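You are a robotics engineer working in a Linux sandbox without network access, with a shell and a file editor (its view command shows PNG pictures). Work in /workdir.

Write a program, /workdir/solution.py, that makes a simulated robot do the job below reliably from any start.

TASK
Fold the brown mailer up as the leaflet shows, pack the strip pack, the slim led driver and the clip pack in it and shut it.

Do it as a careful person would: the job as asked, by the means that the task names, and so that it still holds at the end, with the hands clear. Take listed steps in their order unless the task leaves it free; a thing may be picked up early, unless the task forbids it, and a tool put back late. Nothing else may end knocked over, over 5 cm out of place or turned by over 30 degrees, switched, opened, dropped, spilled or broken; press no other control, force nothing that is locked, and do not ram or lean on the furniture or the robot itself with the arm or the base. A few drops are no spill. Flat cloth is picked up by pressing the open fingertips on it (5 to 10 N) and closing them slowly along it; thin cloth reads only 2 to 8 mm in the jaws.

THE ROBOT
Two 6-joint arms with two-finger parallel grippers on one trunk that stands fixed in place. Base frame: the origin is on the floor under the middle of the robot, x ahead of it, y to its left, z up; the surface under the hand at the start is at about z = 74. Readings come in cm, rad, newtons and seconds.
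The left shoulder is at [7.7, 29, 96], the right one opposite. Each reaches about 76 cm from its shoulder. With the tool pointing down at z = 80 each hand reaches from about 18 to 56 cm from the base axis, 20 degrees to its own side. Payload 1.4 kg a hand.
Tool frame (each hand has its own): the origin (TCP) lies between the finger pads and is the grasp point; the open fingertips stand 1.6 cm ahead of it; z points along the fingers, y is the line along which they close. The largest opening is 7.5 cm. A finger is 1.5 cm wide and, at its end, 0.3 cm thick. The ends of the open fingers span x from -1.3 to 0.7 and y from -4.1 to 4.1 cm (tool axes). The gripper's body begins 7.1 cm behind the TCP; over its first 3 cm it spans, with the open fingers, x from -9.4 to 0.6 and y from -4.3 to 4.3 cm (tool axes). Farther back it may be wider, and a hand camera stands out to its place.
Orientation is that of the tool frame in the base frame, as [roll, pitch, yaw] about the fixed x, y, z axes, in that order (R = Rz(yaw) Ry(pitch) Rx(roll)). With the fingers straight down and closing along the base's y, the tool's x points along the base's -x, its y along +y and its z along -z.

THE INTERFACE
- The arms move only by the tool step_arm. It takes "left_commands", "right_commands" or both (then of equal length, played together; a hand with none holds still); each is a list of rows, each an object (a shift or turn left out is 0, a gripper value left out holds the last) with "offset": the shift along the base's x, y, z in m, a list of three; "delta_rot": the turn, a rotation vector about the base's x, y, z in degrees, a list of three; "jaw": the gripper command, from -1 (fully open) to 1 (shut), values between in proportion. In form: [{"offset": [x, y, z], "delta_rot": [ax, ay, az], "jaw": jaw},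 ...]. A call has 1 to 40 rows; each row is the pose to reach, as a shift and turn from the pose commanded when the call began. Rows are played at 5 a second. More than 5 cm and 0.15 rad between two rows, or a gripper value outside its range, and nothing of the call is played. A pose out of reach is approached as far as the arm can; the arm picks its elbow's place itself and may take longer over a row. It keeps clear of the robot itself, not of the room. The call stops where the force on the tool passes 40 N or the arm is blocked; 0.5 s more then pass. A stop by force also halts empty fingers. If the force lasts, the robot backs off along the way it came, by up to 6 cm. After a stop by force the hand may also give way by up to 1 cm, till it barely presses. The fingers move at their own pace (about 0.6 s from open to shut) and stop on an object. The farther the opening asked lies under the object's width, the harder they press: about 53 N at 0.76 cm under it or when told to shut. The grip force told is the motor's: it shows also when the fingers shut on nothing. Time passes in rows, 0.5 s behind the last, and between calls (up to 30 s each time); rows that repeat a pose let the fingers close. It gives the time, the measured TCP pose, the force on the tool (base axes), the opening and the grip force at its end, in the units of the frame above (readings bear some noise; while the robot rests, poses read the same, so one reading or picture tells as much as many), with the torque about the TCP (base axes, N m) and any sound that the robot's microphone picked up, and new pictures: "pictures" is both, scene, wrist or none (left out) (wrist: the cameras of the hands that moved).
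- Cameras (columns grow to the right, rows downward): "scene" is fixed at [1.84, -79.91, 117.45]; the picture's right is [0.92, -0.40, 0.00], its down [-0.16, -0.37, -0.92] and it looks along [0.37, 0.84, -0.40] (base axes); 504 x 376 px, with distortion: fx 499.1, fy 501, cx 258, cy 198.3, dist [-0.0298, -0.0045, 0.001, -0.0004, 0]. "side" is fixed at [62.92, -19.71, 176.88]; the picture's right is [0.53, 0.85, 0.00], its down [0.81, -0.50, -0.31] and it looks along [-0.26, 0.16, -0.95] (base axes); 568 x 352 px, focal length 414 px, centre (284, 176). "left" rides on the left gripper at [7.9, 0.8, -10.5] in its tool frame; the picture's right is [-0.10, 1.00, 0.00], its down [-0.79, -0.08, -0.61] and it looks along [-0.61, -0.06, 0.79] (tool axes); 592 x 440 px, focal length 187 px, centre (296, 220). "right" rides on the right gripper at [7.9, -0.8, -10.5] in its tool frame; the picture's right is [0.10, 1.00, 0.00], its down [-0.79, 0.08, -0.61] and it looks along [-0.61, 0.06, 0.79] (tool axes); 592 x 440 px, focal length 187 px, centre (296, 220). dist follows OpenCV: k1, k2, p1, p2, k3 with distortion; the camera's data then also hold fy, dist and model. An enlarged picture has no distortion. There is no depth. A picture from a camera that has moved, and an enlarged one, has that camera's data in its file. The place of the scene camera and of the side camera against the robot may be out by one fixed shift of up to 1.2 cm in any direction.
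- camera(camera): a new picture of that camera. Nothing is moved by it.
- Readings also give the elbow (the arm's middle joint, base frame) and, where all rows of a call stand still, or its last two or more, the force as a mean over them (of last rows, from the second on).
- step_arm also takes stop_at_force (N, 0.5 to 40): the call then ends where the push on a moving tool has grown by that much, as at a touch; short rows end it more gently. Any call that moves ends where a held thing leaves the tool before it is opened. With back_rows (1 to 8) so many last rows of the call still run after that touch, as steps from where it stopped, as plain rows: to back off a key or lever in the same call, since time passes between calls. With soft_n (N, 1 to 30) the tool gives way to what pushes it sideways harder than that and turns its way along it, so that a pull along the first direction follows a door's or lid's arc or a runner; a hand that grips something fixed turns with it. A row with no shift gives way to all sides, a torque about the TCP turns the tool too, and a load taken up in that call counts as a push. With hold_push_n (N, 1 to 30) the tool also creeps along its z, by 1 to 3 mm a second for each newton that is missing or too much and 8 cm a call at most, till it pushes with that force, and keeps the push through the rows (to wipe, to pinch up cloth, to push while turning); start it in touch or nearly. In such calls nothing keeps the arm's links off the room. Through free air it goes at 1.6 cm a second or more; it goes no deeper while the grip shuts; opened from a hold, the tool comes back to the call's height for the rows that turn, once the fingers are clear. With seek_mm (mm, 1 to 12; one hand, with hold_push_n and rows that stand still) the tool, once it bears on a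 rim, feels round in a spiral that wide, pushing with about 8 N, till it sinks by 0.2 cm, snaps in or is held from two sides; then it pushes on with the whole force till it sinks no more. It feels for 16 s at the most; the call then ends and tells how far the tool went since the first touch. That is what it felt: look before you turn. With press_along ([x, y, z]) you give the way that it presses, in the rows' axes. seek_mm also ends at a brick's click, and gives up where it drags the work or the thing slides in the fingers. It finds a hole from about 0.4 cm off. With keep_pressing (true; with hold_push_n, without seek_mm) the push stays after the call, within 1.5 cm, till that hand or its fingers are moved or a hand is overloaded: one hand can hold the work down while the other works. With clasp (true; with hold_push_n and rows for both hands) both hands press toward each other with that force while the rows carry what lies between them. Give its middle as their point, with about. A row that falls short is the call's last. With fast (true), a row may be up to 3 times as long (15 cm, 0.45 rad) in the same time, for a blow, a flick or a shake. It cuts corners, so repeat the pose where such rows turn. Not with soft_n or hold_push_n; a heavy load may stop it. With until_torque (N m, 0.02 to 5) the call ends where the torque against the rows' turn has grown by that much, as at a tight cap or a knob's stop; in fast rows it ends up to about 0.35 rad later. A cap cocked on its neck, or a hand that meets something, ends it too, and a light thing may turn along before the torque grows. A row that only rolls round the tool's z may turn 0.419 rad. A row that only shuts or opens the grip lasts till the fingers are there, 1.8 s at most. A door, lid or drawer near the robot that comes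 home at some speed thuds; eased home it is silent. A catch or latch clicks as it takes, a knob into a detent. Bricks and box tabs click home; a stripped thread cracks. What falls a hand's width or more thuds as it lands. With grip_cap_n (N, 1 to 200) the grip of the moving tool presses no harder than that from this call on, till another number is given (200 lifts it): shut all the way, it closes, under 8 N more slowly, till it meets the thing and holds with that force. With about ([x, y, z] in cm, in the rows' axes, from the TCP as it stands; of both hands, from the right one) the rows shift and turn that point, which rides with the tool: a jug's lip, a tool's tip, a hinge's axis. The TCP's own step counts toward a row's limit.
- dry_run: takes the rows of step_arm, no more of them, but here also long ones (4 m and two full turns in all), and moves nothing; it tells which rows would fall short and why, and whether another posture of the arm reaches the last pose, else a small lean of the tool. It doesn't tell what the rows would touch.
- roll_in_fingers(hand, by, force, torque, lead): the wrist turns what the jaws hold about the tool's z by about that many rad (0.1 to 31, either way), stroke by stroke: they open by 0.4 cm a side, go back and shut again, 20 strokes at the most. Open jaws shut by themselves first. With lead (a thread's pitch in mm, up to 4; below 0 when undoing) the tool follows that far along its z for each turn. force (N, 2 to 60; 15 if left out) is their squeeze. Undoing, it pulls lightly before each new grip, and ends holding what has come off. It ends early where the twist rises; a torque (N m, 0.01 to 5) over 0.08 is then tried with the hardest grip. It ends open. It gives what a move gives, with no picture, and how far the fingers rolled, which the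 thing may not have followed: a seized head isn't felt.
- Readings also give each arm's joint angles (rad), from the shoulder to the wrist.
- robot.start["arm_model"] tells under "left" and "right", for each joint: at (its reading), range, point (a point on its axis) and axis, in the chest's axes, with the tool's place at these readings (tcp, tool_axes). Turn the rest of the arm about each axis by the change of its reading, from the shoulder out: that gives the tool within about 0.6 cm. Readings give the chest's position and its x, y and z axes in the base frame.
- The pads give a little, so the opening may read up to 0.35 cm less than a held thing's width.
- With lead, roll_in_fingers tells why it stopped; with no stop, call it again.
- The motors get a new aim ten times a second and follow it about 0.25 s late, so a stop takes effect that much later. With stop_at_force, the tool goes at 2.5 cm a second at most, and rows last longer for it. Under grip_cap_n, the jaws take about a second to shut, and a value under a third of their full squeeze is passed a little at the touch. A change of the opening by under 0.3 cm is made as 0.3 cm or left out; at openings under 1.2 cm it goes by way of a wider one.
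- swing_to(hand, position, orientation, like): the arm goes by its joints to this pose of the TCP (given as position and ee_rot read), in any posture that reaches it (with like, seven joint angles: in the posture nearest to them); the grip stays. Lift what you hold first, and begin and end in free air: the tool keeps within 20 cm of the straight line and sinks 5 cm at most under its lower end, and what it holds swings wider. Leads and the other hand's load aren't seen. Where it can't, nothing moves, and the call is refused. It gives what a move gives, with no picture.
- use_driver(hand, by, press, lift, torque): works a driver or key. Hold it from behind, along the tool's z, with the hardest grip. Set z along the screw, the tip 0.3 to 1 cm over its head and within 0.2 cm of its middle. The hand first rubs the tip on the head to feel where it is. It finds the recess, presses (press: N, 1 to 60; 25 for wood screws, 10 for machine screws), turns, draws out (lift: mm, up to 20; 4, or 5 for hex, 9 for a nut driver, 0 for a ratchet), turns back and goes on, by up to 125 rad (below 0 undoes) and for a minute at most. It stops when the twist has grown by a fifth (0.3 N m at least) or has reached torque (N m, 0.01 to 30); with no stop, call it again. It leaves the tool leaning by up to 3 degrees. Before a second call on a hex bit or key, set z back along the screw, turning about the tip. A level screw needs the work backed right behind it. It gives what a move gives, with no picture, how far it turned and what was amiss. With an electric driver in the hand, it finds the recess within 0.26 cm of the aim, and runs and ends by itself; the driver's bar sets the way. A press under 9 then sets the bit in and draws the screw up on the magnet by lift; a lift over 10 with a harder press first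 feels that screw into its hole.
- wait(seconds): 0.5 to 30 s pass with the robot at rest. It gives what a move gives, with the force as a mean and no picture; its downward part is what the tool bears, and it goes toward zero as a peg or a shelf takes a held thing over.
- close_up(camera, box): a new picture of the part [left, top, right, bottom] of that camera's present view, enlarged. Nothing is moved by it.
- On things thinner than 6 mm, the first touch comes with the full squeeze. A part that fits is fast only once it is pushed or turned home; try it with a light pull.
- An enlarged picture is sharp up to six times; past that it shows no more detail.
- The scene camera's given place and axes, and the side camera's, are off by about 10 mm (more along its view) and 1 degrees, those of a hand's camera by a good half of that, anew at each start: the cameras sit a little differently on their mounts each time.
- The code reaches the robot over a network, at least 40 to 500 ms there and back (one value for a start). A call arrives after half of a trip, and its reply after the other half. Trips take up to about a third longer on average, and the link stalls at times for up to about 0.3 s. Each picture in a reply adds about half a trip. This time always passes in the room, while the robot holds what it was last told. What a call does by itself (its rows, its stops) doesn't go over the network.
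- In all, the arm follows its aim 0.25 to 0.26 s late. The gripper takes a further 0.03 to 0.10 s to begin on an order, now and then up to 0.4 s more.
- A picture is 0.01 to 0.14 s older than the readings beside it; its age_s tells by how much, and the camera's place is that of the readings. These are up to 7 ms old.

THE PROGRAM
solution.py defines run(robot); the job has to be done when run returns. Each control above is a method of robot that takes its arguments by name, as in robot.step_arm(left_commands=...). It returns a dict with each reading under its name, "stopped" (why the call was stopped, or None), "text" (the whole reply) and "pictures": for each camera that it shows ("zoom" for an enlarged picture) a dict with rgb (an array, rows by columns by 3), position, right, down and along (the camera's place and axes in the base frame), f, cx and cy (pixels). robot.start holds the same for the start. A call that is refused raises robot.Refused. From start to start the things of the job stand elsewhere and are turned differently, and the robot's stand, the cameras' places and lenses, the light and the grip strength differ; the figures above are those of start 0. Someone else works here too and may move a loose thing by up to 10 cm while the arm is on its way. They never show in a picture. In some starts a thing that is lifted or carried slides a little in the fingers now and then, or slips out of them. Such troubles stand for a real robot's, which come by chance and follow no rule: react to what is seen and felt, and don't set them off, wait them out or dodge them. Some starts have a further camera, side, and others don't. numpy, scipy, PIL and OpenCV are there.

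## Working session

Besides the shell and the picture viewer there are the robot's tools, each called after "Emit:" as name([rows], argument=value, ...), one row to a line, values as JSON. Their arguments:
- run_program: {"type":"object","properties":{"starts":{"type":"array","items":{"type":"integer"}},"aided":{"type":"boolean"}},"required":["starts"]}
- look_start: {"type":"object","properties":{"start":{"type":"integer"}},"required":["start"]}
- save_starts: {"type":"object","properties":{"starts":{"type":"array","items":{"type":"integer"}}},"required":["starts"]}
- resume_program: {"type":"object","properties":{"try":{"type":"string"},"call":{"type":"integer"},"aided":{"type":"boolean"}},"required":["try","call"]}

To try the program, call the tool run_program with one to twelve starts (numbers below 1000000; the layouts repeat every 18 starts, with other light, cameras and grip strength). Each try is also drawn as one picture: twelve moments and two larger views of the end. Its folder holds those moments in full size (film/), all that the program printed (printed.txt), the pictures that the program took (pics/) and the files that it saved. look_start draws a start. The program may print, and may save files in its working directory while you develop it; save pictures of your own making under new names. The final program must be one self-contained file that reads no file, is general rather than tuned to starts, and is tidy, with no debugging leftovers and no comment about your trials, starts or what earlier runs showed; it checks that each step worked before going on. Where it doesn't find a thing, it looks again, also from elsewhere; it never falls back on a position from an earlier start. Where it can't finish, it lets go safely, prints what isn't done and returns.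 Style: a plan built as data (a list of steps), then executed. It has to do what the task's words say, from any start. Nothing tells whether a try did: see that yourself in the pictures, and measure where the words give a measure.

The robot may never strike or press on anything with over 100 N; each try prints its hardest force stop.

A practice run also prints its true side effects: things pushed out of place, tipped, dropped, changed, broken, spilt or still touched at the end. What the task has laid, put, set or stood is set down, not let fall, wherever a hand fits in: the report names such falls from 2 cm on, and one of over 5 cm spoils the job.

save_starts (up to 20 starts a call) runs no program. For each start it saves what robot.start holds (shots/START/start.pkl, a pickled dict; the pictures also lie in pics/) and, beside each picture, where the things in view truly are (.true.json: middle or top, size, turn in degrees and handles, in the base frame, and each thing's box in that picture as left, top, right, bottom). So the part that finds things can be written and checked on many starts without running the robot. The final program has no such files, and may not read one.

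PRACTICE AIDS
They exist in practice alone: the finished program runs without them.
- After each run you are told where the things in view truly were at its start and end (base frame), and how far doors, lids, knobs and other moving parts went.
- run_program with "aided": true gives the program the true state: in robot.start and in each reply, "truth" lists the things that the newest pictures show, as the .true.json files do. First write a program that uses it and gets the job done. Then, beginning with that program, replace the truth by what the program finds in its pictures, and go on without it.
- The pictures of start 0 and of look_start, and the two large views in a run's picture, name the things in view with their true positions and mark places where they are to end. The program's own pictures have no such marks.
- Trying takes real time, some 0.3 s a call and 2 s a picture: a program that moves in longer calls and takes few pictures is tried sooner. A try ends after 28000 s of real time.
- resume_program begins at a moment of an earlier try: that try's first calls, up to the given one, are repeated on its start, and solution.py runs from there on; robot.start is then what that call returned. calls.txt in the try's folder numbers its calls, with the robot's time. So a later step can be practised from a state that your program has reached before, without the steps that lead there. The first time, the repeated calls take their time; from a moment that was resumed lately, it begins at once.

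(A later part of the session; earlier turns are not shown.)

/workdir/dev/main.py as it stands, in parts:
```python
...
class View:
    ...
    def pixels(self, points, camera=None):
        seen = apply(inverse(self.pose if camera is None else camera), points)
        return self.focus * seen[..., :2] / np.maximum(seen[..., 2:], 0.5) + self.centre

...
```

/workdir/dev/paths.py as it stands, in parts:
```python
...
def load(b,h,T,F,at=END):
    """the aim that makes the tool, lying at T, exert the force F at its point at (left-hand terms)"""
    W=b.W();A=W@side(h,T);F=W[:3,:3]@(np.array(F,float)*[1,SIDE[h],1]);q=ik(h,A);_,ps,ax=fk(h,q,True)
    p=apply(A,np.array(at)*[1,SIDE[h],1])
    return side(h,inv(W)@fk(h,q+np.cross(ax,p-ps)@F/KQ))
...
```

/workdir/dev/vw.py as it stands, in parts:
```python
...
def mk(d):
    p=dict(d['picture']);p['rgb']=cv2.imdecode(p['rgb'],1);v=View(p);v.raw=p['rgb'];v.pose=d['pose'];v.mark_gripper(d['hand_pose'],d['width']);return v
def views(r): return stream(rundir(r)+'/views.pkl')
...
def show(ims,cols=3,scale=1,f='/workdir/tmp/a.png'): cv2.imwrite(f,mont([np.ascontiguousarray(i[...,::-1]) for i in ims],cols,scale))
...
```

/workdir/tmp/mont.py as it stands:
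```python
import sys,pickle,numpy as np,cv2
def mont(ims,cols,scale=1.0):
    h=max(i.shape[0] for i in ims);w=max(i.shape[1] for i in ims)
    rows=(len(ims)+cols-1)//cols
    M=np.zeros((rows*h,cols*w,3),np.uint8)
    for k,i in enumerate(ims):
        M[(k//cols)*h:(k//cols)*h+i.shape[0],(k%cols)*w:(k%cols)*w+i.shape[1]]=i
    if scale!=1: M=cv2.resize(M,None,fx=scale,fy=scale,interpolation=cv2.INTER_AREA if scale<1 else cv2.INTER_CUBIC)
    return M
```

```bash
cd /workdir && cat src/g_pack.py src/h_shut.py src/i_plan.py build.py; cat dev/harness*.py 2>/dev/null | head -200; ls dev
```

```text
# ---------------------------------------------------------------------------------- packing

SQUEEZE = 20
# For each thing: u and v where it is set down, v where it is let go, its turn, the tilt that keeps
# the hand clear of the lid, and the slant of the hand on it. v counts toward the driver's side.
BERTHS = {'strip pack': (1.7, 0, 0, -90, 18, 15), 'clip pack': (2.4, -3.2, -3.2, 0, 0, 42),
          'slim led driver': (2.8, 3.9, 2.3, -90, 22, 15)}
SEARCH = ((36, 28), (36, -28), (56, 28), (56, -28), (50, 6), (28, 10), (28, -10), (40, 46), (40, -46), (50, -10))


def hand_for(place):
    return 'left' if place[1, 3] > -4 else 'right'


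def overlook(x, y):
    """A pose from which the hand's camera sees that part of the table."""
    return tool([np.clip(x + 3, 30, 43), np.clip(y, -44, 44), TABLE + 18], lean(0, np.interp(x, [36, 60], [0, 28])), -U)


def survey(job, x, y):
    hand = hand_for(flat(x, y, 0))
    ways = {hand: overlook(x, y)}
    if abs(job.true(OTHER[hand])[1, 3] - y) < 28:
        ways[OTHER[hand]] = overlook(36, -34 * SIDE[hand])
    job.travel(ways, {hand: OPEN}, step=4, hold=1)
    return job.view(hand)


def look_for_thing(job, name, near=None):
    """Looks where the thing was last, then over the whole table."""
    for x, y in ([near[:2, 3]] if near is not None else []) + list(SEARCH):
        view = survey(job, x, y)
        for other in THINGS:
            place = find_thing(view, other) if other == name or other not in job.things else None
            if place is not None:
                job.things[other] = place
            if place is not None and other == name:
                return
    raise Trouble(f'the {name} was not found')


def find_things(job):
    for name in THINGS:
        if name not in job.things:
            look_for_thing(job, name)


def thing_grip(turn, slant, tilt=0):
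    """A grip from above in a thing's own frame; with no turn, the fingers close across its width."""
    along = cos(slant) * lean(90, tilt) + sin(slant) * U
    height = 0.3 + 0.7 * abs(sin(slant)) + 2.6 * abs(sin(tilt))
    return flat(0, 0, turn, 0) @ tool([0, 0, height], along, -U)


def packing_grips(name):
    return [(turn, BERTHS[name][-1], 0) for turn in (0, 180)]


def approach(frame):
    return [shifted(backed(frame, 8), [-0.15 * (frame[0, 3] - 35), 0, 5]), backed(frame, 8), frame]


def choose_grip(job, hand, place, grips, inmost=-np.inf):
    """Of the grips (turn, slant, tilt) that the hand can reach, the one that keeps it best off the room."""
    choices = []
    for grip in grips:
        way = approach(place @ thing_grip(*grip))
        hull = apply(way[-1], HULL)
        margin = min(job.arms[hand].margin(frame) for frame in way)
        overhang = max(0, hull[:, 0].max() - max(place[0, 3] + 2, 55))
        if margin > 0.12 and overhang < 6 and (SIDE[hand] * hull[:, 1]).min() > inmost:
            choices.append((overhang + abs(grip[2]) / 4 + abs(grip[1] - 15) / 30 - 4 * min(margin, 0.5), grip))
    return min(choices)[1] if choices else None


def pick(job, hand, name, grips):
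    """Takes a thing, after a last look at it. Gives the hand's pose in the thing's frame, or None."""
    for _ in range(5):
        place = job.things[name]
        grip = choose_grip(job, hand, place, grips)
        if grip is None:
            return None
        held, width = thing_grip(*grip), THINGS[name][0][0 if grip[0] % 180 else 1]
        job.travel({hand: approach(place @ held)[:2]}, {hand: OPEN}, step=4, hold=1)
        seen = find_thing(job.view(hand), name)
        if seen is None:
            job.travel({hand: approach(place @ held)[0]})
            look_for_thing(job, name, place)
            continue
        job.things[name] = seen = seen @ flat(0, 0, 180 * (seen[:2, 0] @ place[:2, 0] < 0), 0)
        if np.linalg.norm(seen[:3, 3] - place[:3, 3]) > 2.5 or seen[:2, 0] @ place[:2, 0] < cos(15):
            continue
        job.travel({hand: [backed(seen @ held, 3), seen @ held]}, {hand: min(OPEN, width + 2.4)}, step=1.5, hold=1)
        job.travel({hand: seen @ held}, {hand: 0}, hold=5, grip_cap_n=SQUEEZE)
        if abs(job.width(hand) - width) < 0.6:
            lag = (inverse(seen) @ job.true(hand) - held)[:3, 3]
            return shifted(held, lag - (lag @ held[:3, 1]) * held[:3, 1])
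        job.travel({hand: seen @ held}, {hand: OPEN}, hold=2, grip_cap_n=200)
        job.travel({hand: backed(seen @ held, 8)})
    raise Trouble(f'the {name} could not be picked up')


def release(job, hand, way_out):
    job.travel({hand: job.arms[hand].true(job.aims[hand])}, {hand: job.width(hand) + 1}, hold=3, grip_cap_n=200)
    job.travel({hand: way_out})


def in_the_way(job, name, place):
    """Whether a thing at this place lies where the blank or the hands will pass."""
    corners = apply(place, corners_of(name, (0,)))
    around = np.concatenate([corners + 3 * heading(azimuth) for azimuth in range(0, 360, 45)])
    swept = any((panel_at(apply(inverse(blend(job.place, MIDDLE, share)), around)) >= 0).any()
                for share in np.linspace(0, 1, 6))
    by_ear = np.abs(apply(inverse(job.place), corners)[:, :2] - [13, 20 * SIDE[first_grip(job)[0]]]) < 11
    by_box = np.abs(corners[:, :2] - [42, 0]) < [22, 32]
    return swept or by_ear.all(1).any() or by_box.all(1).any()


def find_parking(job, hand, name):
    """Free places for a thing, the best first."""
    view = survey(job, 42, 38 * SIDE[hand])
    length, width, _ = THINGS[name][0]
    area = [(x, y, 0) for x in np.linspace(-length / 2 - 2, length / 2 + 2, 25)
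            for y in np.linspace(-width / 2 - 2.5, width / 2 + 2.5, 15)]
    spots = [flat(x, y * SIDE[hand], 0) for x in range(30, 49, 2) for y in range(35, 52, 2)]
    spots.sort(key=lambda spot: np.hypot(spot[0, 3] - 40, 0.6 * (abs(spot[1, 3]) - 35)))
    spots = [spot for spot in spots if is_bare_table(view, apply(spot, area))]
    spots = list(islice((spot for spot in spots if is_ready(job, hand, name, spot)), 12))
    require(spots, f'there is no room to set the {name} aside')
    return spots


def is_ready(job, hand, name, place):
    """Whether a thing at this place is off the mailer's way, and can be taken from there for packing."""
    return not in_the_way(job, name, place) and choose_grip(job, hand, place, packing_grips(name), 17)


def set_aside(job, name):
    for _ in range(4):
        hand = hand_for(job.things[name])
        if is_ready(job, hand, name, job.things[name]):
            return
        spots = find_parking(job, hand, name)
        turns = (0, 180, 90, 270) if THINGS[name][0][0] < 6 else (0, 180)
        held = pick(job, hand, name, [(turn, slant, tilt) for turn in turns for slant in (-15, 0, 15, 30, 42)
                                      for tilt in (0, 8, -8, 16, -16, 24, -24)])
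        require(held is not None, f'the {name} is out of reach')
        spot = max((spot @ flat(0, 0, turn, 0) for spot in spots for turn in (0, 180)),
                   key=lambda place: min(0.2, job.arms[hand].margin(backed(place @ held, 3))))
        job.travel({hand: [shifted(job.true(hand), 3 * UP), shifted(spot @ held, 3 * UP)]})
        if job.width(hand) > 1:
            job.travel({hand: spot @ held}, step=1, hold=1)
        release(job, hand, [backed(spot @ held, 2), shifted(backed(spot @ held, 2), 8 * UP)])
        look_for_thing(job, name, spot)
    raise Trouble(f'the {name} could not be set aside')


def berth(job, hand, name, held):
    """The poses of a hand that holds a thing where it is set down and where it is let go."""
    u, first, last, turn, tilt, _ = BERTHS[name]
    side = SIDE[hand_for(job.things['slim led driver'])]
    lowest = CARD + 0.05 + THINGS[name][0][1] / 2 * sin(tilt)
    turn = turn * SIDE[hand] + 180 * (held[0, 0] > 0)
    return [mirrored(hand, hinge([u, 0, lowest], -V, tilt) @ flat(u, side * v, turn, lowest) @ held) for v in (first, last)]


def pack(job, name):
    for _ in range(4):
        hand = hand_for(job.things[name])
        job.move_both(dict.fromkeys(SIDE, ASIDE), step=4)
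        held = pick(job, hand, name, packing_grips(name))
        require(held is not None, f'the {name} is out of reach')
        first, last = berth(job, hand, name, held)
        over = shifted(first, [-2.5, 0, 8])
        job.travel({hand: shifted(job.true(hand), 3 * UP)})
        job.move(hand, [pose([over[0, 3], 21, 5.5], over[:3, :3]), pose([over[0, 3], 19, over[2, 3]], over[:3, :3]), over])
        job.view(hand)
        if job.width(hand) > 1:
            job.move(hand, [shifted(first, [-0.3, 0, 3]), first, last], step=1.2, hold=1)
            release(job, hand, job.to_room(hand, np.array([shifted(last, [-0.3, 0, 3]), over])))
            if name == 'strip pack':
                slide_to_front(job, hand)
            job.move(hand, PEEK, 6, hold=1)
            job.view(hand)
            job.move(hand, ASIDE, step=4)
            job.look({'back': (90, 2)})
            return
        job.move(hand, ASIDE, step=4)
        look_for_thing(job, name, job.things[name])
    raise Trouble(f'the {name} could not be packed')


def slide_to_front(job, hand):
    """The lid keeps a hand that holds a thing from the front of the box; shut fingers get there."""
    job.move(hand, nudger(1.5, 6), 0, hold=1)
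    job.move(hand, [nudger(4.4, 3), nudger(4.4, 1), nudger(2.3, 1), nudger(1, 1.1), nudger(-1.1, 1)], step=0.8, hold=1)
    job.move(hand, [nudger(0, 1.2), nudger(0, 9)])


# -------------------------------------------------------------------------- shutting the lid

def hold_lid(job, hand):
    job.move_both(dict.fromkeys(SIDE, LOOKOUT), step=4)
    for _ in range(3):
        job.look({'back': (job.angles['back'], 2), 'lid': (0, 2)})
        grip = lid_grip(job.angles['back'])
        job.move(hand, [shifted(backed(grip, 10), [-8, 3, 2]), backed(grip, 10)], 5, step=3)
        job.move(hand, grip, step=1.5)
        if job.grip(hand, grip):
            return
        job.let_go(hand, 5, 10)
    raise Trouble('the lid could not be gripped')


def fold_tuck(job, hand):
    def sweep(tuck):
        return tuck_sweep(job.angles['back'], tuck)[0]

    def push(tuck, force):
        frame, way = tuck_sweep(job.angles['back'], tuck)
        return job.pushing(hand, frame, force * way)

    for _ in range(3):
        start = sweep(-20)
        job.move(hand, [shifted(start, [-2, 12, 3]), shifted(start, [0, 6, 3]), start], 0, step=3)
        job.move(hand, [push(0, 5), push(15, 10), push(25, 13)], step=0.7, hold=2)
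        job.move(hand, [push(45, 11), push(65, 9), push(85, 7), push(100, 5), push(112, 4)], step=0.8, hold=1)
        job.move(hand, [sweep(100), sweep(75), sweep(45), shifted(sweep(40), [-2, 9, 5])], step=1.5)
        job.move(hand, LOOKOUT, step=4)
        job.look({'back': (job.angles['back'], 2), 'tuck': (55, 25)})
        if job.angles['tuck'] > 40:
            return
    raise Trouble('the tuck flap did not fold')


def fold_wing(job, hand):
    """Rolls a wing right over onto the lid, and ends with both squeezed together."""
    def push(wing, gap):
        frame, width, way = wing_roller(job.angles['back'], wing, gap)
        force = 0.7 * crease_force(wing, 10.5, 4.5) * way
        return job.pushing(hand, frame, force * [wing <= 90, 1, 1]), width

    start = wing_roller(job.angles['back'], -18, 0.5)[0]
    job.move(hand, [shifted(start, [-2, 7, 5]), shifted(start, [0, 4, 2]), start], 0, step=3)
    for stages in ([(0, 0.6), (20, 0.6), (45, 0.6), (60, 0.6), (75, 0.6), (90, 0.6)],
                   [(105, 0.4), (120, 0.2), (135, 0.1), (150, 0), (168, 0)]):
        job.move(hand, *zip(*(push(*stage) for stage in stages)), step=0.8, hold=1)
    require(job.grip(hand, wing_roller(job.angles['back'], 170, 0)[0], 0.35, 1.3), f'the {hand} wing did not fold')
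    job.angles[hand + ' wing'] = 172


def leave_wing(job, hand):
    way, widths, _ = zip(*(wing_roller(job.angles['back'], wing, gap) for wing, gap in (
        (165, 0.2), (150, 0.2), (125, 0.4), (100, 0.6), (70, 0.8))))
    job.move(hand, [*way, shifted(way[-1], [0, 5, 3])], [*widths, widths[-1]], step=1.5)
    job.angles[hand + ' wing'] = 97


def fold_wings(job, hand):
    """The hand begins while the other holds the lid; then its own grip holds the lid in turn."""
    fold_wing(job, hand)
    job.let_go(OTHER[hand], 4, 9)
    fold_wing(job, OTHER[hand])
    leave_wing(job, hand)
    leave_wing(job, OTHER[hand])
    job.move_both(dict.fromkeys(SIDE, LOOKOUT), step=4)
    job.look({'back': (90, 2), 'lid': (0, 3), 'tuck': (job.angles['tuck'], 5),
              'left wing': (97, 10), 'right wing': (97, 10)})


def shut_lid(job, hand):
    """The fingers cup lid and tuck flap and lead the flap in, while the other hand backs the box."""
    helper = OTHER[hand]
    job.move(helper, [shifted(backed(backstop(1.5), 9), [-6, 3, 8]), shifted(backed(backstop(1.5), 9), 2 * UP),
                      backstop(1.5), backstop(0.1)], 0)
    start, width = lid_cup(0, 40, 0, 2)
    job.move(hand, [shifted(start, [-3, 8, 1]), shifted(start, [-1, 3, 1]), start], width, step=3)
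    job.move(hand, *zip(*(lid_cup(*stage) for stage in (
        (2, 58, 0, 2), (15, 64, 0, 1.6), (28, 76, 0, 1.2), (40, 88, 2, 0.5)))), step=0.8, hold=1)
    lag = {hand: np.zeros(3), helper: np.zeros(3)}
    for stage in ((45, 99, 9, 0), (50, 108, 17, 0), (54, 115, 23, 0), (60, 115, 27, 0), (66, 114, 30, 0)):
        cup, width = lid_cup(*stage)
        goals = {hand: cup, helper: backstop(0)}
        job.move_both({name: shifted(goals[name], lag[name]) for name in SIDE}, {hand: width}, step=0.6, hold=1)
        for name in SIDE:
            lag[name] += 0.8 * (apply(goals[name], FINGER_END) - apply(job.at(name), FINGER_END))
            lag[name] = np.clip(lag[name], -0.6, 0.6)
    stages = ((70, 22, 5), (76, 8, 6.2), (83, 0, 7.4), (90, 0, 7.4), (96, 0, 7.4))
    job.move(hand, [shifted(lid_press(*stage), [-0.3, 0, -0.2]) for stage in stages],
             [stage[2] for stage in stages], step=0.5, hold=15)
    job.move(hand, shifted(lid_press(90, 0, 7.4), 6 * UP), step=1)
    job.move(helper, [backstop(1.5), shifted(backed(backstop(1.5), 9), 4 * UP)])
    job.move_both(dict.fromkeys(SIDE, LOOKOUT), step=4)
    job.look({'lid': (88, 25), 'tuck': (90, 20)})


# --------------------------------------------------------------------------------- the plan

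def withdraw(job):
    job.move_both(dict.fromkeys(SIDE, shifted(LOOKOUT, [0, 5, 3])), dict.fromkeys(SIDE, OPEN), step=4)


PLAN = [
    ('find the blank', calibrate),
    ('find the things', find_things),
    *[(f'set the {name} aside', set_aside, name) for name in THINGS],
    ('bring the blank near', bring_blank_near),
    ('raise the back wall', raise_back_wall),
    ('crease the back wall', crease_back_wall),
    ('raise the front wall', raise_front_wall),
    ('centre the mailer', centre_mailer),
    ('fold the right ears', fold_ears, 'right'),
    ('change hands', change_hands, 'right'),
    ('fold the left ears', fold_ears, 'left'),
    ('hold both walls', hold_both_walls, 'left'),
    ('lock the right side', lock_side, 'right'),
    ('hold the right side', hold_locked_side, 'right'),
    ('lock the left side', lock_side, 'left'),
    ('let go of the box', let_go_of_box, 'right'),
    *[(f'pack the {name}', pack, name) for name in BERTHS],
    ('hold the lid', hold_lid, 'left'),
    ('fold the tuck flap', fold_tuck, 'right'),
    ('fold the wings', fold_wings, 'right'),
    ('shut the lid', shut_lid, 'right'),
    ('withdraw', withdraw),
]


def run(robot):
    job = Job(robot)
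    for number, (_, step, *arguments) in enumerate(PLAN):
        try:
            step(job, *arguments)
        except (Trouble, robot.Refused) as trouble:
            print(f'Stopped, because {trouble}. Not done:', ', '.join(title for title, *_ in PLAN[number:]))
            return
"""python3 build.py [final] [KEY=value ...]: joins src/*.py into solution.py (with the dev harness unless final)"""
import glob,sys
src=''.join(open(f).read() for f in sorted(glob.glob('/workdir/src/*.py')))
open('/workdir/dev/main.py','w').write(src)
if 'final' in sys.argv: open('/workdir/solution.py','w').write(src)
elif 'only' not in sys.argv:
    opts=dict(a.split('=',1) for a in sys.argv[1:] if '=' in a)
    open('/workdir/solution.py','w').write(src+'\n\nOPT=%r\n'%opts+open('/workdir/dev/harness.py').read())
# ---- development harness: logging, truth, resume, data set
import builtins, os, pickle, sys, time, traceback, zlib


def log(*a):
    with open('log.txt', 'a') as f: builtins.print(*a, file=f)


def fmt(a, n=1): return '[' + ' '.join('%.*f' % (n, x) for x in np.ravel(a)) + ']'


def short(n): return n.replace('left ', 'L').replace('right ', 'R').replace('front ear', 'fe').replace('back ear', 'be')


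def panel_name(n):
    return n[13:].replace('wall top', 'top').replace(' wall', '').replace('lid wing', 'wing').replace(' flap', '')


class H:
    n = 0; truth = {}; fresh = {}; gauge = np.eye(4); title = ''; shown = {}; looks = 0; views = []; box = None


def true_place():
    T = H.fresh
    m = H.truth.get('brown mailer')
    ref = {'front wall': (-5.9, 0), 'back wall': (5.9, 0), 'left outer wall': (0, 9.84), 'right outer wall': (0, -9.84)}
    A, Q = [], []
    if 'brown mailer' in T: A.append((0, 0)); Q.append(m['centre'][:2])
    for k, p in ref.items():
        if 'brown mailer ' + k in T: A.append(p); Q.append(T['brown mailer ' + k]['pivot'][:2])
    if m is None or not A or (len(A) < 2 and 'brown mailer' not in T): return H.box
    A = np.array(A) @ [1, 1j]; Q = np.array(Q) @ [1, 1j]
    z = np.sum((Q - Q.mean()) * np.conj(A - A.mean())) + (20 if 'brown mailer' in T else 0) * np.exp(1j * np.radians(m['yaw'] + 90))
    a = np.angle(z); c = Q.mean() - A.mean() * np.exp(1j * a)
    if m['tilt'] > 3 and 'brown mailer back wall' in T:
        c = np.array(T['brown mailer back wall']['pivot'][:2]) @ [1, 1j] - 5.9 * np.exp(1j * a)
    H.box = flat(c.real, c.imag, np.degrees(a))
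    return H.box


def true_angles():
    A = {panel_name(k): t['now'] for k, t in H.truth.items() if k.startswith('brown mailer ') and 'now' in t}
    if 'brown mailer' in H.truth: A['base'] = H.truth['brown mailer']['tilt']
    return A


def xyz(P): return [P[0, 3], P[1, 3], yaw_of(P)]


def note(reply):
    if 'truth' in reply:
        H.fresh = {t['name']: t for t in reply['truth']}
        H.truth.update(H.fresh)


def where():
    s = [f for f in traceback.extract_stack() if f.name not in (
        'where', 'h_travel', 'h_look', 'move', 'move_both', 'run', '<module>', 'h_run') and 'solution' in f.filename or 'main.py' in f.filename and f.name not in ('move', 'move_both')]
    return '/'.join('%s:%d' % (f.name, f.lineno) for f in s[-2:]) if s[-1].name in ('grip', 'let_go', 'settle', 'release', 'bend') else '%s:%d' % (s[-1].name, s[-1].lineno)


_call, _travel, _look, _view = Job.call, Job.travel, Job.look, Job.view


def h_call(job, control, **k):
    H.n += 1
    reply = _call(job, control, **k)
    note(reply)
    if control == 'camera': H.picture = reply['pictures'][k['camera']]
    odd = [l for l in reply['text'].split('\n') if l.strip() and not l.startswith(('clock', 'left_', 'right_', 'chest', 'left joints', 'right joints', 'stops so far'))]
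    if odd and control not in ('camera', 'close_up'): log('   !! #%d' % H.n, control, str(odd)[:330])
    return reply


def changes():
    out = []
    A = true_angles()
    for k, v in A.items():
        if abs(v - H.shown.get(k, 0)) >= 1.5: out.append('%s=%.0f' % (short(k), v)); H.shown[k] = v
    for k in THINGS:
        if k in H.truth:
            t = H.truth[k]; p = np.r_[t['centre'], t['yaw'], t['tilt']]
            if k not in H.shown or np.abs((p - H.shown[k]) / [1, 1, 1, 10, 10]).max() > .25: out.append('%s%s' % (k[:2], fmt(p))); H.shown[k] = p
    return ' '.join(out)


def h_travel(job, ways, widths=None, **k):
    try:
        return _travel(job, ways, widths, **k)
    finally:
        out = ['#%d %.0fs' % (H.n, job.reading['clock']), where()]
        for hand in ways:
            p = apply(job.at(hand), FINGER_END)
            F = job.place[:3, :3].T @ job.reading.get(hand + '_mean force', job.reading[hand + '_force']) * [1, SIDE[hand], 1]
            out += [hand[0].upper() + fmt(p), 'lag' + fmt(p - apply(job.aim(hand), FINGER_END)), 'F' + fmt(F, 0), 'w%.2f' % job.width(hand)]
        if H.truth and true_place() is not None:
            e = xyz(inverse(job.place) @ H.gauge @ H.box)
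            if np.abs(np.array(e) / [1, 1, 5]).max() > .25: out.append('box' + fmt(e))
            out.append(changes())
        log(*out)


def h_view(job, hand):
    view = _view(job, hand)
    p = dict(H.picture); p['rgb'] = cv2.imencode('.png', np.ascontiguousarray(p['rgb']))[1]
    H.views.append(dict(hand=hand, picture=p, pose=view.pose, hand_pose=job.true(hand), width=job.width(hand), read=job.read(hand),
                        truth=dict(H.truth), fresh=list(H.fresh), gauge=H.gauge, where=where(), n=H.n, title=H.title))
    with open('views.pkl', 'ab') as f: pickle.dump(H.views[-1], f)
    return view


def h_look(job, *a, **k):
    H.views = []; before = (job.place.copy(), dict(job.angles)); t0 = time.process_time(); spot = where()
    try:
        return _look(job, *a, **k)
    finally:
        doubts = (a[0] if a else k.get('doubts')) or {}
        out = ['  LOOK', spot, '%.1fs' % (time.process_time() - t0)]
        if H.truth and true_place() is not None:
            P, A = H.gauge @ H.box, true_angles()
            e = xyz(inverse(job.place) @ P)
            out += ['err' + fmt(e, 2)] + ['%s %.0f/%.0f' % (short(n), job.angles[n], A.get(n, np.nan)) for n in doubts]
            with open('looks.pkl', 'ab') as f: pickle.dump(dict(where=spot, title=H.title, n=[v['n'] for v in H.views], before=before, args=(a, k), place=P, angles=A, got=(job.place, dict(job.angles))), f)
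            if OPT.get('fix'):
                if np.abs(np.array(e) / [1, 1, 6]).max() > .45: out.append('FIXED place'); job.place = P
                for n, (_, doubt) in doubts.items():
                    if n in A and abs(job.angles[n] - A[n]) > (3 if n in ('back', 'base', 'front') else 6): out.append('FIXED ' + short(n)); job.angles[n] = A[n]
        else:
            out += [fmt(xyz(job.place))] + ['%s %.0f' % (short(n), job.angles[n]) for n in doubts]
        log(*out, getattr(job, 'quality', ''))


Job.call, Job.travel, Job.look, Job.view = h_call, h_travel, h_look, h_view


def probe(job, hand):
    v = job.view(hand); A = {**job.angles, **true_angles()}
    f = Fit([v], H.gauge @ true_place(), A, dict.fromkeys(PANELS, 0.01), 0.001, (1., .04))
    T = job.from_room(hand, f.cameras[0] @ inverse(job.arms[hand].mount)); R = job.at(hand)
    log('   probe', hand, 'tip seen-read', fmt(apply(T, FINGER_END) - apply(R, FINGER_END), 2), 'rot', fmt(np.degrees(rotation_vector(T[:3, :3] @ R[:3, :3].T))), f.matches, round(f.support, 2))


Job.probe = probe


def state_key(r): return np.array([r['clock'], *r['left_position'], *r['right_position']])


def save(job, number):
    job.call('wait', seconds=.5)
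    state = {k: v for k, v in job.__dict__.items() if k not in ('robot', 'reading', 'arms')}
    arms = {h: (a.given_mount, a.errors) for h, a in job.arms.items()}
    hs = {k: getattr(H, k) for k in ('n', 'truth', 'gauge', 'shown', 'box')}
    pickle.dump((number, PLAN[number][0] if number < len(PLAN) else '', state, arms, hs), open('/workdir/states2/%s.pkl' % '_'.join(map(str, state_key(job.reading))), 'wb'))
    log('=== call %d, %.0f s: %s' % (H.n, job.reading['clock'], PLAN[number][0] if number < len(PLAN) else 'END'))


def restore(robot):
    job = Job.__new__(Job); job.robot, job.reading = robot, robot.start
    num = lambda f: np.array([float(a) for a in f[:-4].split('_')])
    f = min(os.listdir('/workdir/states2'), key=lambda f: np.abs(num(f) - state_key(robot.start)).sum())
    number, title, state, arms, hs = pickle.load(open('/workdir/states2/' + f, 'rb'))
    log('resumed', f, 'off', fmt(num(f) - state_key(robot.start), 2))
    job.__dict__.update(state); job.arms = {}
    for k, v in DEFAULTS().items(): job.__dict__.setdefault(k, v)
    for h, (m, e) in arms.items(): job.arms[h] = Arm(h, m); job.arms[h].set_errors(e)
    for k, v in hs.items(): setattr(H, k, v)
    titles = [p[0] for p in PLAN]
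    return job, titles.index(OPT['at'].replace('_', ' ')) if 'at' in OPT else titles.index(title) if title in titles else number


def DEFAULTS(): return {}


def run(robot):
    os.makedirs('/workdir/states2', exist_ok=True)
    if robot.start['clock'] > 0: job, first = restore(robot)
    else: job, first = Job(robot), 0
    note(robot.start)
    for number in range(first, len(PLAN) + 1):
        if number > first: save(job, number)
        if number == len(PLAN): break
        H.title, step, *arguments = PLAN[number]
        if H.title.replace(' ', '_') == OPT.get('until'): break
        try:
            step(job, *arguments)
        except (Trouble, robot.Refused) as trouble:
            log('STOPPED', H.title, repr(trouble)); print('STOPPED', H.title, repr(trouble)); break
        except Exception:
            log('CRASH', traceback.format_exc()); print('CRASH', traceback.format_exc()[-600:]); break
        if number == 0:
            for h, a in job.arms.items(): log(h, 'foot', fmt(a.errors[:3]), fmt(np.degrees(a.errors[3:6])), 'joints', fmt(np.degrees(a.errors[6:12])), 'mount', fmt(a.errors[12:15], 2), fmt(np.degrees(a.errors[15:])))
            if H.truth and true_place() is not None:
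                H.gauge = job.place @ inverse(H.box); log('gauge', fmt(xyz(inverse(H.box) @ job.place), 2), 'blank', fmt(xyz(H.box)))
    if H.truth: log('final', {short(k): round(v) for k, v in true_angles().items()})
__pycache__
calib.py
card.py
cl.py
clear.py
harness.py
kin.py
lastdefs.py
main.py
mock.py
mock2.py
mot.py
paths.py
rig.py
vw.py
```

```bash
cd /workdir && cat dev/vw.py; cat S; cat L; ls runs | tail -8; sed 's/lag\[[-0. 1]*\] //g' runs/079_start1/log.txt | cut -c1-220 | tail -20; nproc
```

```text
"""offline views: load(run) -> list of dicts with 'view'; looks(run)"""
import sys,pickle,glob;sys.path.insert(0,'/workdir/dev');sys.path.insert(0,'/workdir/tmp')
import numpy as np,cv2
from main import *
from mont import mont
def stream(f):
    out=[]
    try:
        with open(f,'rb') as h:
            while True: out.append(pickle.load(h))
    except (EOFError,FileNotFoundError): return out
def rundir(r): return sorted(glob.glob('/workdir/runs/%03d_*'%r))[0] if isinstance(r,int) else r
def mk(d):
    p=dict(d['picture']);p['rgb']=cv2.imdecode(p['rgb'],1);v=View(p);v.raw=p['rgb'];v.pose=d['pose'];v.mark_gripper(d['hand_pose'],d['width']);return v
def views(r): return stream(rundir(r)+'/views.pkl')
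def looks(r):
    V={d['n']:d for d in views(r)};L=stream(rundir(r)+'/looks.pkl')
    for l in L: l['raw']=[V[n] for n in l['n']];l['run']=rundir(r).split('/')[-1]
    return L
def show(ims,cols=3,scale=1,f='/workdir/tmp/a.png'): cv2.imwrite(f,mont([np.ascontiguousarray(i[...,::-1]) for i in ims],cols,scale))
def thing_truth(d,n):
    t=d['truth'][n];return d['gauge']@flat(*t['centre'][:2],t['yaw'],t['centre'][2]-THINGS[n][0][2]/2)
#!/bin/bash
# short summary of the newest N runs (or of run numbers given after N)
if [ $# -gt 1 ]; then shift; ds=$(for r in "$@"; do ls -d /workdir/runs/$(printf %03d $r)_*/; done); else ds=$(ls -d /workdir/runs/*/ | tail -${1:-1}); fi
for d in $ds; do echo "## $d"; python3 - "$d" <<'P'
import sys,re
L=open(sys.argv[1]+'log.txt').read().split('\n');steps=[];last=None
for l in L:
    m=re.match(r'=== call (\d+), (\d+) s: (.*)',l)
    if m:
        if last: steps.append('%s@%s/%d'%(''.join(w[:3] for w in last[2].split() if w!='the'),last[0],int(m[2])-int(last[1])))
        last=m.groups()
    elif re.search('STOPPED|CRASH|FIXED|gauge|^final|NOTE',l) or '!!' in l and not re.search('click, click|as much as was asked|left the tool',l): print(l[:210])
print(' '.join(steps),'| last',last)
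P
done
#!/bin/bash
# show the log of the newest run(s)
d=$(ls -dt /workdir/runs/*/ | head -1); echo $d; cat $d/log.txt | cut -c1-${1:-260}
074_start2
075_start2
076_start2
077_start2
078_start2
079_start0
079_start1
079_start14
#4 4s calibrate:769 L[-0.1 21.1 14.4] lag[0.1 0.2 0.0] F[-1 0 1] w7.49 R[5.4 6.7 14.4] lag[-0.3 0.3 0.0] F[2 -1 -0] w7.49 box[1.3 -0.8 -1.6] 
#7 8s calibrate:769 L[4.0 20.9 7.7] F[-0 -0 2] w7.49 R[9.3 1.0 7.7] F[-0 -0 2] w7.49 box[-0.7 0.4 0.3] 
#10 13s calibrate:769 L[-5.1 23.6 5.8] F[3 -0 -2] w7.49 R[2.7 7.6 5.8] F[2 -0 -1] w7.49 box[-0.3 0.5 0.6] 
#13 17s calibrate:769 L[5.4 23.8 12.6] F[-1 0 0] w7.49 R[12.0 3.1 12.5] lag[-0.4 0.1 -0.1] F[-2 1 -0] w7.49 box[-0.4 0.2 1.2] 
#16 23s calibrate:769 L[-0.8 21.5 6.4] F[-0 0 -1] w7.49 R[5.5 3.6 6.3] F[2 -1 -1] w7.49 box[-0.6 0.3 0.7] 
#19 27s calibrate:769 L[6.7 26.3 9.9] F[0 0 1] w7.49 R[14.2 4.8 9.9] lag[-0.2 0.1 0.1] F[-2 -0 1] w7.49 box[-0.7 0.3 0.4] 
#22 31s calibrate:769 L[-1.4 17.7 4.4] F[-3 1 0] w7.49 R[3.2 0.9 4.4] F[2 -2 -1] w7.49 box[-0.3 0.3 0.4] 
left foot [-0.4 0.1 0.1] [0.8 -0.7 -0.0] joints [0.0 0.1 0.9 -4.0 -1.8 1.3] mount [0.43 -0.42 -0.88] [-0.6 -0.7 0.3]
right foot [0.4 -0.1 -0.0] [0.1 0.1 -0.1] joints [-0.1 -0.2 0.2 1.1 1.9 3.3] mount [0.29 0.68 -0.39] [-0.3 1.2 -1.2]
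gauge [0.25 -0.31 -0.54] blank [30.1 -14.0 -13.6]
=== call 25, 34 s: find the things
#26 36s survey:1278 L[-2.1 43.2 17.8] lag[-0.2 -0.0 -0.2] F[-3 -1 -1] w7.49 
#28 38s survey:1278 R[12.0 11.3 18.0] lag[0.2 0.2 -0.0] F[-3 1 -0] w7.49 
#30 40s survey:1278 L[-2.1 43.2 17.8] lag[-0.2 -0.0 -0.2] F[-3 -0 -0] w7.49 
#32 41s survey:1278 R[12.0 11.3 18.0] lag[0.2 0.2 -0.0] F[-3 1 -1] w7.49 
#34 43s survey:1278 L[1.9 44.2 17.8] lag[-0.1 -0.0 -0.2] F[3 -0 0] w7.49 
=== call 36, 44 s: set the strip pack aside
#37 46s survey:1278 R[18.5 20.1 17.9] lag[0.4 0.3 -0.1] F[-4 0 -2] w7.49 
STOPPED set the strip pack aside Trouble('there is no room to set the strip pack aside')
final {'Lfe': 0, 'Louter': 0, 'Ltop': 0, 'Linner': 0, 'front': 0, 'Lbe': 0, 'Router': 0, 'Rfe': 0, 'back': 0, 'Rtop': 0, 'Rbe': 0, 'lid': 0, 'Rwing': 0, 'Lwing': 0, 'Rinner': 0, 'tuck': 0, 'base': 0}
2
```

```bash
cd /workdir && python3 build.py only && cat > tmp/t1.py <<'E'
import sys;sys.path.insert(0,'/workdir/dev')
from vw import *
V=views('/workdir/runs/079_start1')
d=V[-1];v=mk(d)
print({k:(t['centre'],t['yaw']) for k,t in d['truth'].items() if not k.startswith('brown mailer ')})
im=v.raw.copy()
for x in range(30,50,2):
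  for y in range(35,52,2):
    p=v.pixels(np.array([[x,-y,74.]]))[0];cv2.circle(im,tuple(p.round().astype(int)),1,(255,0,0),-1)
show([im],1,2)
E
python3 tmp/t1.py; python3 - <<'E'
import pickle
L=pickle.load(open('/workdir/tmp/items.pkl','rb'))
print(type(L))
try:
    for k,v in (L.items() if isinstance(L,dict) else enumerate(L)): print(k,v)
except Exception as e: print(e)
E
```

```text
<class 'dict'>
0 {'strip pack': (28, -34, 35), 'slim led driver': (48, 39, -11), 'clip pack': (52, 13, -64)}
1 {'strip pack': (38, -46, 55), 'slim led driver': (36, 26, -6), 'clip pack': (61, 10, 31)}
2 {'strip pack': (26, -25, -113), 'slim led driver': (42, 40, -89), 'clip pack': (59, 35, 174)}
3 {'strip pack': (27, -48, 175), 'slim led driver': (26, 18, 8), 'clip pack': (52, -1, -145)}
4 {'strip pack': (38, -27, -171), 'slim led driver': (44, 20, 38), 'clip pack': (23, 31, 17)}
5 {'strip pack': (43, -34, 23), 'slim led driver': (33, 27, -162), 'clip pack': (63, 30, -39)}
6 {'strip pack': (38, -42, -47), 'slim led driver': (21, 14, -75), 'clip pack': (44, 28, -21)}
7 {'strip pack': (27, -32, 3), 'slim led driver': (29, 38, 173), 'clip pack': (49, 40, 0)}
8 {'strip pack': (41, -30, -168), 'slim led driver': (36, 44, -68), 'clip pack': (58, 38, 67)}
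9 {'strip pack': (29, -48, 161), 'slim led driver': (24, 23, 109), 'clip pack': (44, 7, 36)}
10 {'strip pack': (47, -32, 11), 'slim led driver': (47, 36, 14), 'clip pack': (45, 49, -107)}
11 {'strip pack': (66, -40, -24), 'slim led driver': (59, 32, 102), 'clip pack': (38, 29, 4)}
12 {'strip pack': (39, -37, 55), 'slim led driver': (51, 35, 84), 'clip pack': (42, 25, 108)}
13 {'strip pack': (31, -30, -147), 'slim led driver': (39, 48, 138), 'clip pack': (47, 36, 102)}
14 {'strip pack': (50, -34, 107), 'slim led driver': (42, 33, 119), 'clip pack': (54, 14, -51)}
15 {'strip pack': (32, -38, 74), 'slim led driver': (29, 34, 127), 'clip pack': (54, 18, 3)}
16 {'strip pack': (64, -27, -106), 'slim led driver': (45, 40, 162), 'clip pack': (62, 25, 57)}
17 {'strip pack': (43, -25, -41), 'slim led driver': (38, 48, 158), 'clip pack': (36, 34, -96)}Traceback (most recent call last):
  File "/workdir/tmp/t1.py", line 5, in <module>
    print({k:(t['centre'],t['yaw']) for k,t in d['truth'].items() if not k.startswith('brown mailer ')})
                          ~^^^^^^^
KeyError: 'yaw'
```

View /workdir/tmp/a.png

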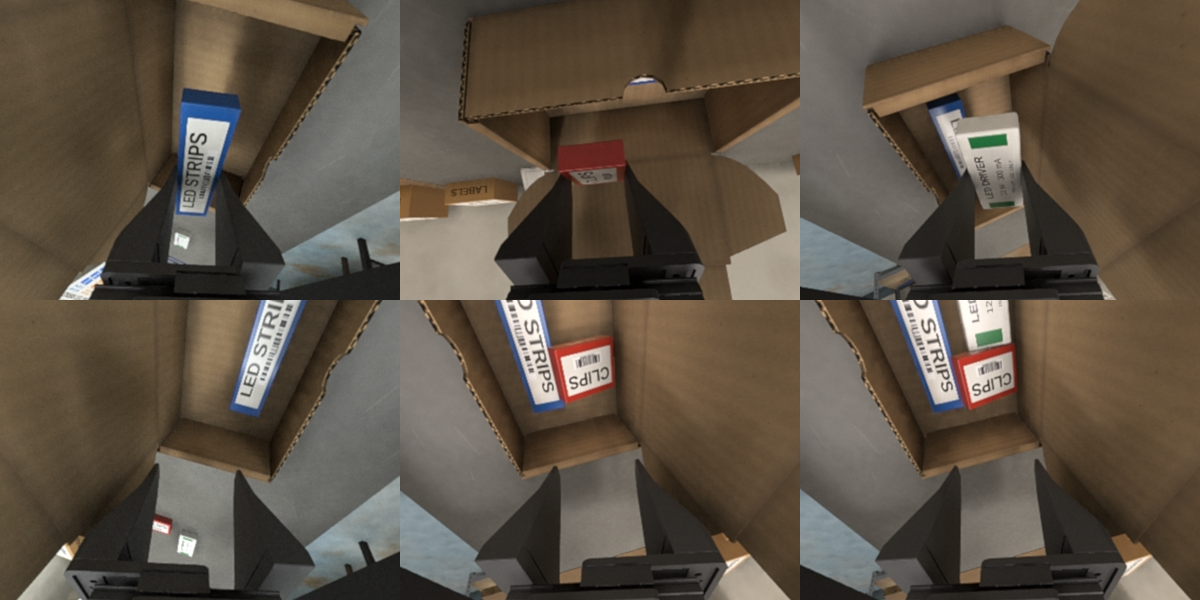

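```bash
cd /workdir && sed -i "s/(t\['centre'\],t\['yaw'\])/(t.get('centre'),t.get('yaw'))/" tmp/t1.py && python3 tmp/t1.py
```

```text
{'brown mailer': ([30.1, -14.0, 74.1], -104.0), 'strip pack': ([37.5, -46.3, 74.8], 55.0), 'slim led driver': ([35.8, 26.4, 74.9], -6.0), 'clip pack': ([61.2, 10.2, 74.8], 31.0), 'blue test lead': ([40.7, 55.7, 74.3], None)}
```

View /workdir/tmp/a.png

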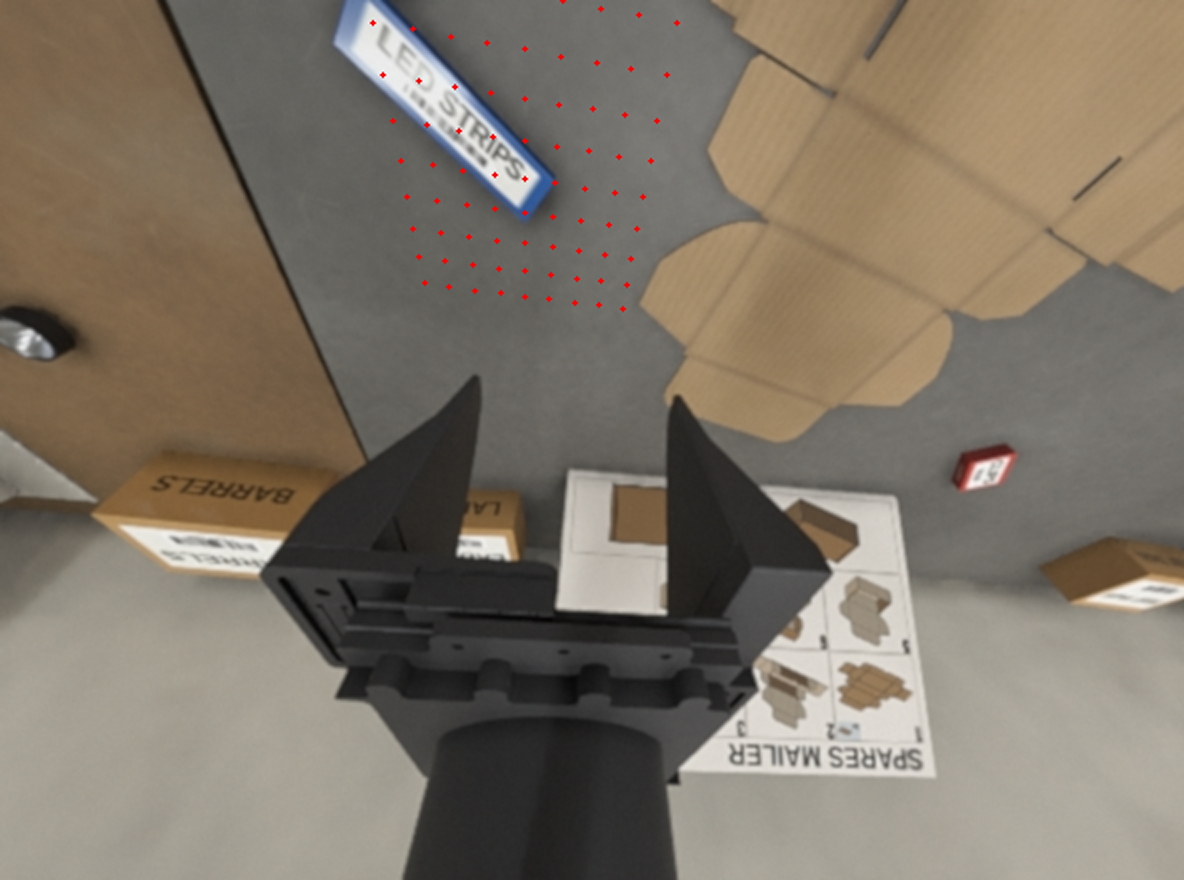

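```bash
cd /workdir && for r in 078_start2 079_start0 079_start14; do echo "## $r"; sed 's/lag\[[-0. 1]*\] //g' runs/$r/log.txt | awk '/: hold both walls/,/: pack the strip/' | grep -v "raise_side\|let_go" | cut -c1-200 | grep "seat_side\|heard\|LOOK\|===\|roll_side" ; tail -1 runs/$r/log.txt; done | cut -c1-190 | head -150
```

```text
## 078_start2
final {'Rfe': 90, 'Router': 90, 'Rtop': 86, 'Rinner': 93, 'front': 89, 'Rbe': 90, 'back': 91, 'Lfe': 90, 'Rwing': 103, 'Louter': 90, 'Ltop': 93, 'Lbe': 90, 'Linner': 86, 'Lwing': 100, 'lid':
## 079_start0
=== call 183, 327 s: hold both walls
  LOOK hold_both_walls:1168 0.2s err[-0.11 0.23 -0.13] back 87/88 front 87/88 
=== call 195, 345 s: lock the right side
  LOOK lock_side:1231 0.2s err[-0.04 0.02 -0.16] back 88/88 
  LOOK lock_side:1234 0.2s err[0.03 0.03 -0.15] Router 38/38 
#205 359s roll_side:1200 R[-1.5 9.7 11.5] lag[-0.1 -0.0 -0.4] F[-1 1 -1] w0.00 box[-0.2 -0.0 -1.4] Router=86 Rtop=6 Rinner=6
#206 362s roll_side:1204 R[-1.5 7.8 4.7] lag[0.2 -0.7 0.4] F[0 -0 -0] w7.28 box[-0.2 -0.0 -1.3] Router=90 Rtop=75 Rinner=12
#207 365s roll_side:1207 R[-1.2 7.9 3.7] lag[0.1 -0.3 0.0] F[-3 2 3] w4.12 box[-0.2 0.0 -1.4] Rtop=99 Rinner=29
#208 366s roll_side:1209 R[-0.9 7.8 1.5] lag[0.4 -0.2 0.1] F[-2 3 3] w4.15 box[-0.2 0.0 -1.4] Rinner=48
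#209 368s roll_side:1210 R[-0.9 9.4 1.2] lag[0.4 -0.2 0.1] F[-2 3 6] w0.91 Rfe=90 front=88 Rtop=78 Rinner=102
#210 370s seat_side:1218 R[-0.9 9.4 1.2] lag[0.4 -0.2 0.1] F[-2 3 5] w0.85 
#211 372s seat_side:1220 R[-0.8 9.4 1.3] lag[0.5 -0.2 0.2] F[-0 0 0] w3.06 box[-0.2 -0.1 -1.4] Rinner=100
#212 373s seat_side:1221 R[-0.8 9.3 8.7] lag[0.2 -0.2 -0.3] F[3 -2 -2] w3.06 box[-0.2 -0.1 -1.4] 
#213 374s seat_side:1222 R[-0.3 9.1 8.4] lag[0.2 -0.2 -0.1] F[-2 2 0] w0.00 box[-0.2 -0.1 -1.4] Rtop=80
   !! #214 step_arm ['heard: click, click']
#214 376s seat_side:1223 R[-0.4 9.1 6.5] lag[0.1 -0.2 0.6] F[-3 1 18] w0.00 box[-0.2 -0.1 -1.4] Rtop=94 Rinner=86
#215 378s seat_side:1224 R[-0.4 9.2 8.6] lag[0.1 -0.1 -0.4] F[-0 -1 -2] w0.00 box[-0.2 -0.2 -1.4] 
=== call 216, 379 s: hold the right side
=== call 222, 386 s: lock the left side
  LOOK lock_side:1231 0.2s err[-0.01 0.14 -0.09] back 88/88 
  LOOK lock_side:1234 0.2s err[0.10 0.18 -0.01] Louter 37/37 
#232 399s roll_side:1200 L[-1.6 9.9 11.5] lag[-0.1 0.1 -0.3] F[2 0 -1] w0.00 Louter=87 Ltop=6 Linner=6
#233 401s roll_side:1204 L[-1.5 8.0 4.8] lag[0.1 -0.4 0.4] F[-0 0 1] w7.28 Louter=90 Ltop=76 Linner=12
#234 404s roll_side:1207 L[-1.4 8.1 3.7] F[-2 2 3] w4.02 Lfe=92 Ltop=99 Linner=32
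#235 405s roll_side:1209 L[-1.0 8.0 1.6] lag[0.3 0.0 0.2] F[-2 2 3] w4.10 Linner=49
#236 407s roll_side:1210 L[-1.0 9.5 1.3] lag[0.3 -0.0 0.2] F[-3 4 7] w0.92 Lfe=90 Ltop=78 Linner=103
#237 408s seat_side:1218 L[-1.0 9.6 1.3] lag[0.3 0.0 0.2] F[-4 3 5] w0.85 
#238 409s seat_side:1220 L[-1.2 9.6 1.1] F[-0 1 2] w3.06 Linner=100
#239 410s seat_side:1221 L[-1.1 9.5 8.8] lag[-0.1 0.0 -0.2] F[-2 0 -3] w3.06 box[0.0 0.5 0.3] Ltop=79
#240 412s seat_side:1222 L[-0.5 9.3 8.5] F[-2 1 1] w0.00 box[-0.0 0.5 0.5] 
   !! #241 step_arm ['heard: click, click']
#241 414s seat_side:1223 L[-0.5 9.2 6.0] F[0 -1 2] w0.00 box[-0.0 0.5 0.5] Linner=99
#242 415s seat_side:1224 L[-0.6 9.2 8.8] lag[-0.1 -0.1 -0.2] F[0 -0 -2] w0.00 box[-0.0 0.5 0.5] 
=== call 243, 416 s: let go of the box
=== call 249, 422 s: pack the strip pack
final {'Lfe': 90, 'Louter': 90, 'Ltop': 81, 'Linner': 99, 'Rfe': 90, 'Router': 90, 'front': 89, 'Rtop': 92, 'Lbe': 90, 'Rinner': 87, 'Rbe': 90, 'back': 91, 'Rwing': 103, 'lid': 91, 'tuck': 8
## 079_start14
=== call 194, 335 s: hold both walls
  LOOK hold_both_walls:1168 0.2s err[-0.04 0.16 -0.34] back 89/89 front 89/90 
=== call 206, 353 s: lock the right side
  LOOK lock_side:1231 0.2s err[0.02 0.02 -0.24] back 89/89 
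  LOOK lock_side:1234 0.2s err[0.16 0.15 -0.47] Router 36/35 
#216 367s roll_side:1200 R[-1.5 9.8 11.6] lag[-0.1 0.0 -0.3] F[-2 1 -0] w0.00 Router=85 Rtop=7 Rinner=6
#217 370s roll_side:1204 R[-1.4 7.8 4.9] lag[0.3 -0.6 0.6] F[0 -0 1] w7.28 Router=90 Rtop=70 Rinner=12
#218 372s roll_side:1207 R[-1.0 7.9 3.8] lag[0.3 -0.4 0.1] F[-2 3 2] w4.00 Rtop=100 Rinner=26
#219 374s roll_side:1209 R[-0.8 7.8 1.6] lag[0.5 -0.2 0.2] F[-1 3 3] w4.08 Rinner=48
#220 376s roll_side:1210 R[-0.8 9.2 1.3] lag[0.5 -0.4 0.3] F[-0 0 7] w0.90 Rtop=70 Rinner=110
#221 376s seat_side:1218 R[-0.8 9.3 1.3] lag[0.5 -0.3 0.2] F[2 -2 10] w0.84 box[0.1 0.2 -1.4] 
#222 378s seat_side:1220 R[-0.7 9.3 1.5] lag[0.6 -0.2 0.4] F[-2 2 1] w3.04 
#223 379s seat_side:1221 R[-0.9 9.5 8.8] lag[0.1 -0.0 -0.2] F[0 -1 -1] w3.04 Lfe=92 Lbe=91
#224 381s seat_side:1222 R[-0.4 9.3 8.4] F[-3 2 0] w0.00 
#225 383s seat_side:1223 R[-0.3 9.2 6.7] lag[0.2 -0.1 0.8] F[-3 2 19] w0.00 
#226 384s seat_side:1224 R[-0.3 9.2 8.7] lag[0.2 -0.1 -0.3] F[0 0 -1] w0.00 
=== call 227, 385 s: hold the right side
=== call 233, 392 s: lock the left side
  LOOK lock_side:1231 0.2s err[0.11 0.05 -0.33] back 89/89 
  LOOK lock_side:1234 0.2s err[0.20 0.05 -0.15] Louter 35/36 
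#243 404s roll_side:1200 L[-1.7 10.0 11.5] lag[-0.2 0.3 -0.3] F[3 2 -2] w0.00 Linner=6 Ltop=7 Louter=84
#244 407s roll_side:1204 L[-1.5 8.1 4.9] lag[0.1 -0.3 0.5] F[2 -0 -1] w7.28 Linner=12 Ltop=72 Louter=90 Lbe=90
#245 410s roll_side:1207 L[-1.1 8.0 4.0] lag[0.2 -0.3 0.3] F[1 -0 1] w4.24 Linner=40 Ltop=87
#246 412s roll_side:1209 L[-1.0 7.8 1.7] lag[0.3 -0.2 0.3] F[-2 1 3] w4.18 Linner=58 Ltop=89 Lfe=90
#247 414s roll_side:1210 L[-1.0 9.4 1.3] lag[0.3 -0.2 0.2] F[-0 -1 2] w0.92 Linner=108 Ltop=72
#248 414s seat_side:1218 L[-1.0 9.4 1.3] lag[0.3 -0.2 0.2] F[2 -2 6] w0.84 
#249 416s seat_side:1220 L[-1.2 9.6 1.2] F[1 -1 2] w2.96 Linner=106 Ltop=73
#250 417s seat_side:1221 L[-1.1 9.6 8.7] lag[-0.1 0.1 -0.3] F[-0 -1 -1] w2.96 box[-0.1 0.3 0.4] 
#251 418s seat_side:1222 L[-0.5 9.3 8.5] F[-3 1 0] w0.00 box[-0.1 0.3 0.4] 
   !! #252 step_arm ['heard: click, click']
#252 420s seat_side:1223 L[-0.7 9.4 6.7] lag[-0.2 0.1 0.8] F[-4 1 21] w0.00 box[-0.1 0.3 0.4] Linner=96 Ltop=83
#253 421s seat_side:1224 L[-0.7 9.4 8.7] lag[-0.2 0.1 -0.3] F[-1 -1 -1] w0.00 box[-0.1 0.3 0.4] 
=== call 254, 422 s: let go of the box
=== call 260, 428 s: pack the strip pack
final {'back': 91, 'Linner': 96, 'Rbe': 90, 'Ltop': 84, 'Louter': 90, 'lid': 91, 'Lfe': 90, 'Router': 90, 'Rwing': 103, 'Rtop': 78, 'Lbe': 90, 'tuck': 89, 'Lwing': 101, 'Rinner': 101, 'front
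```

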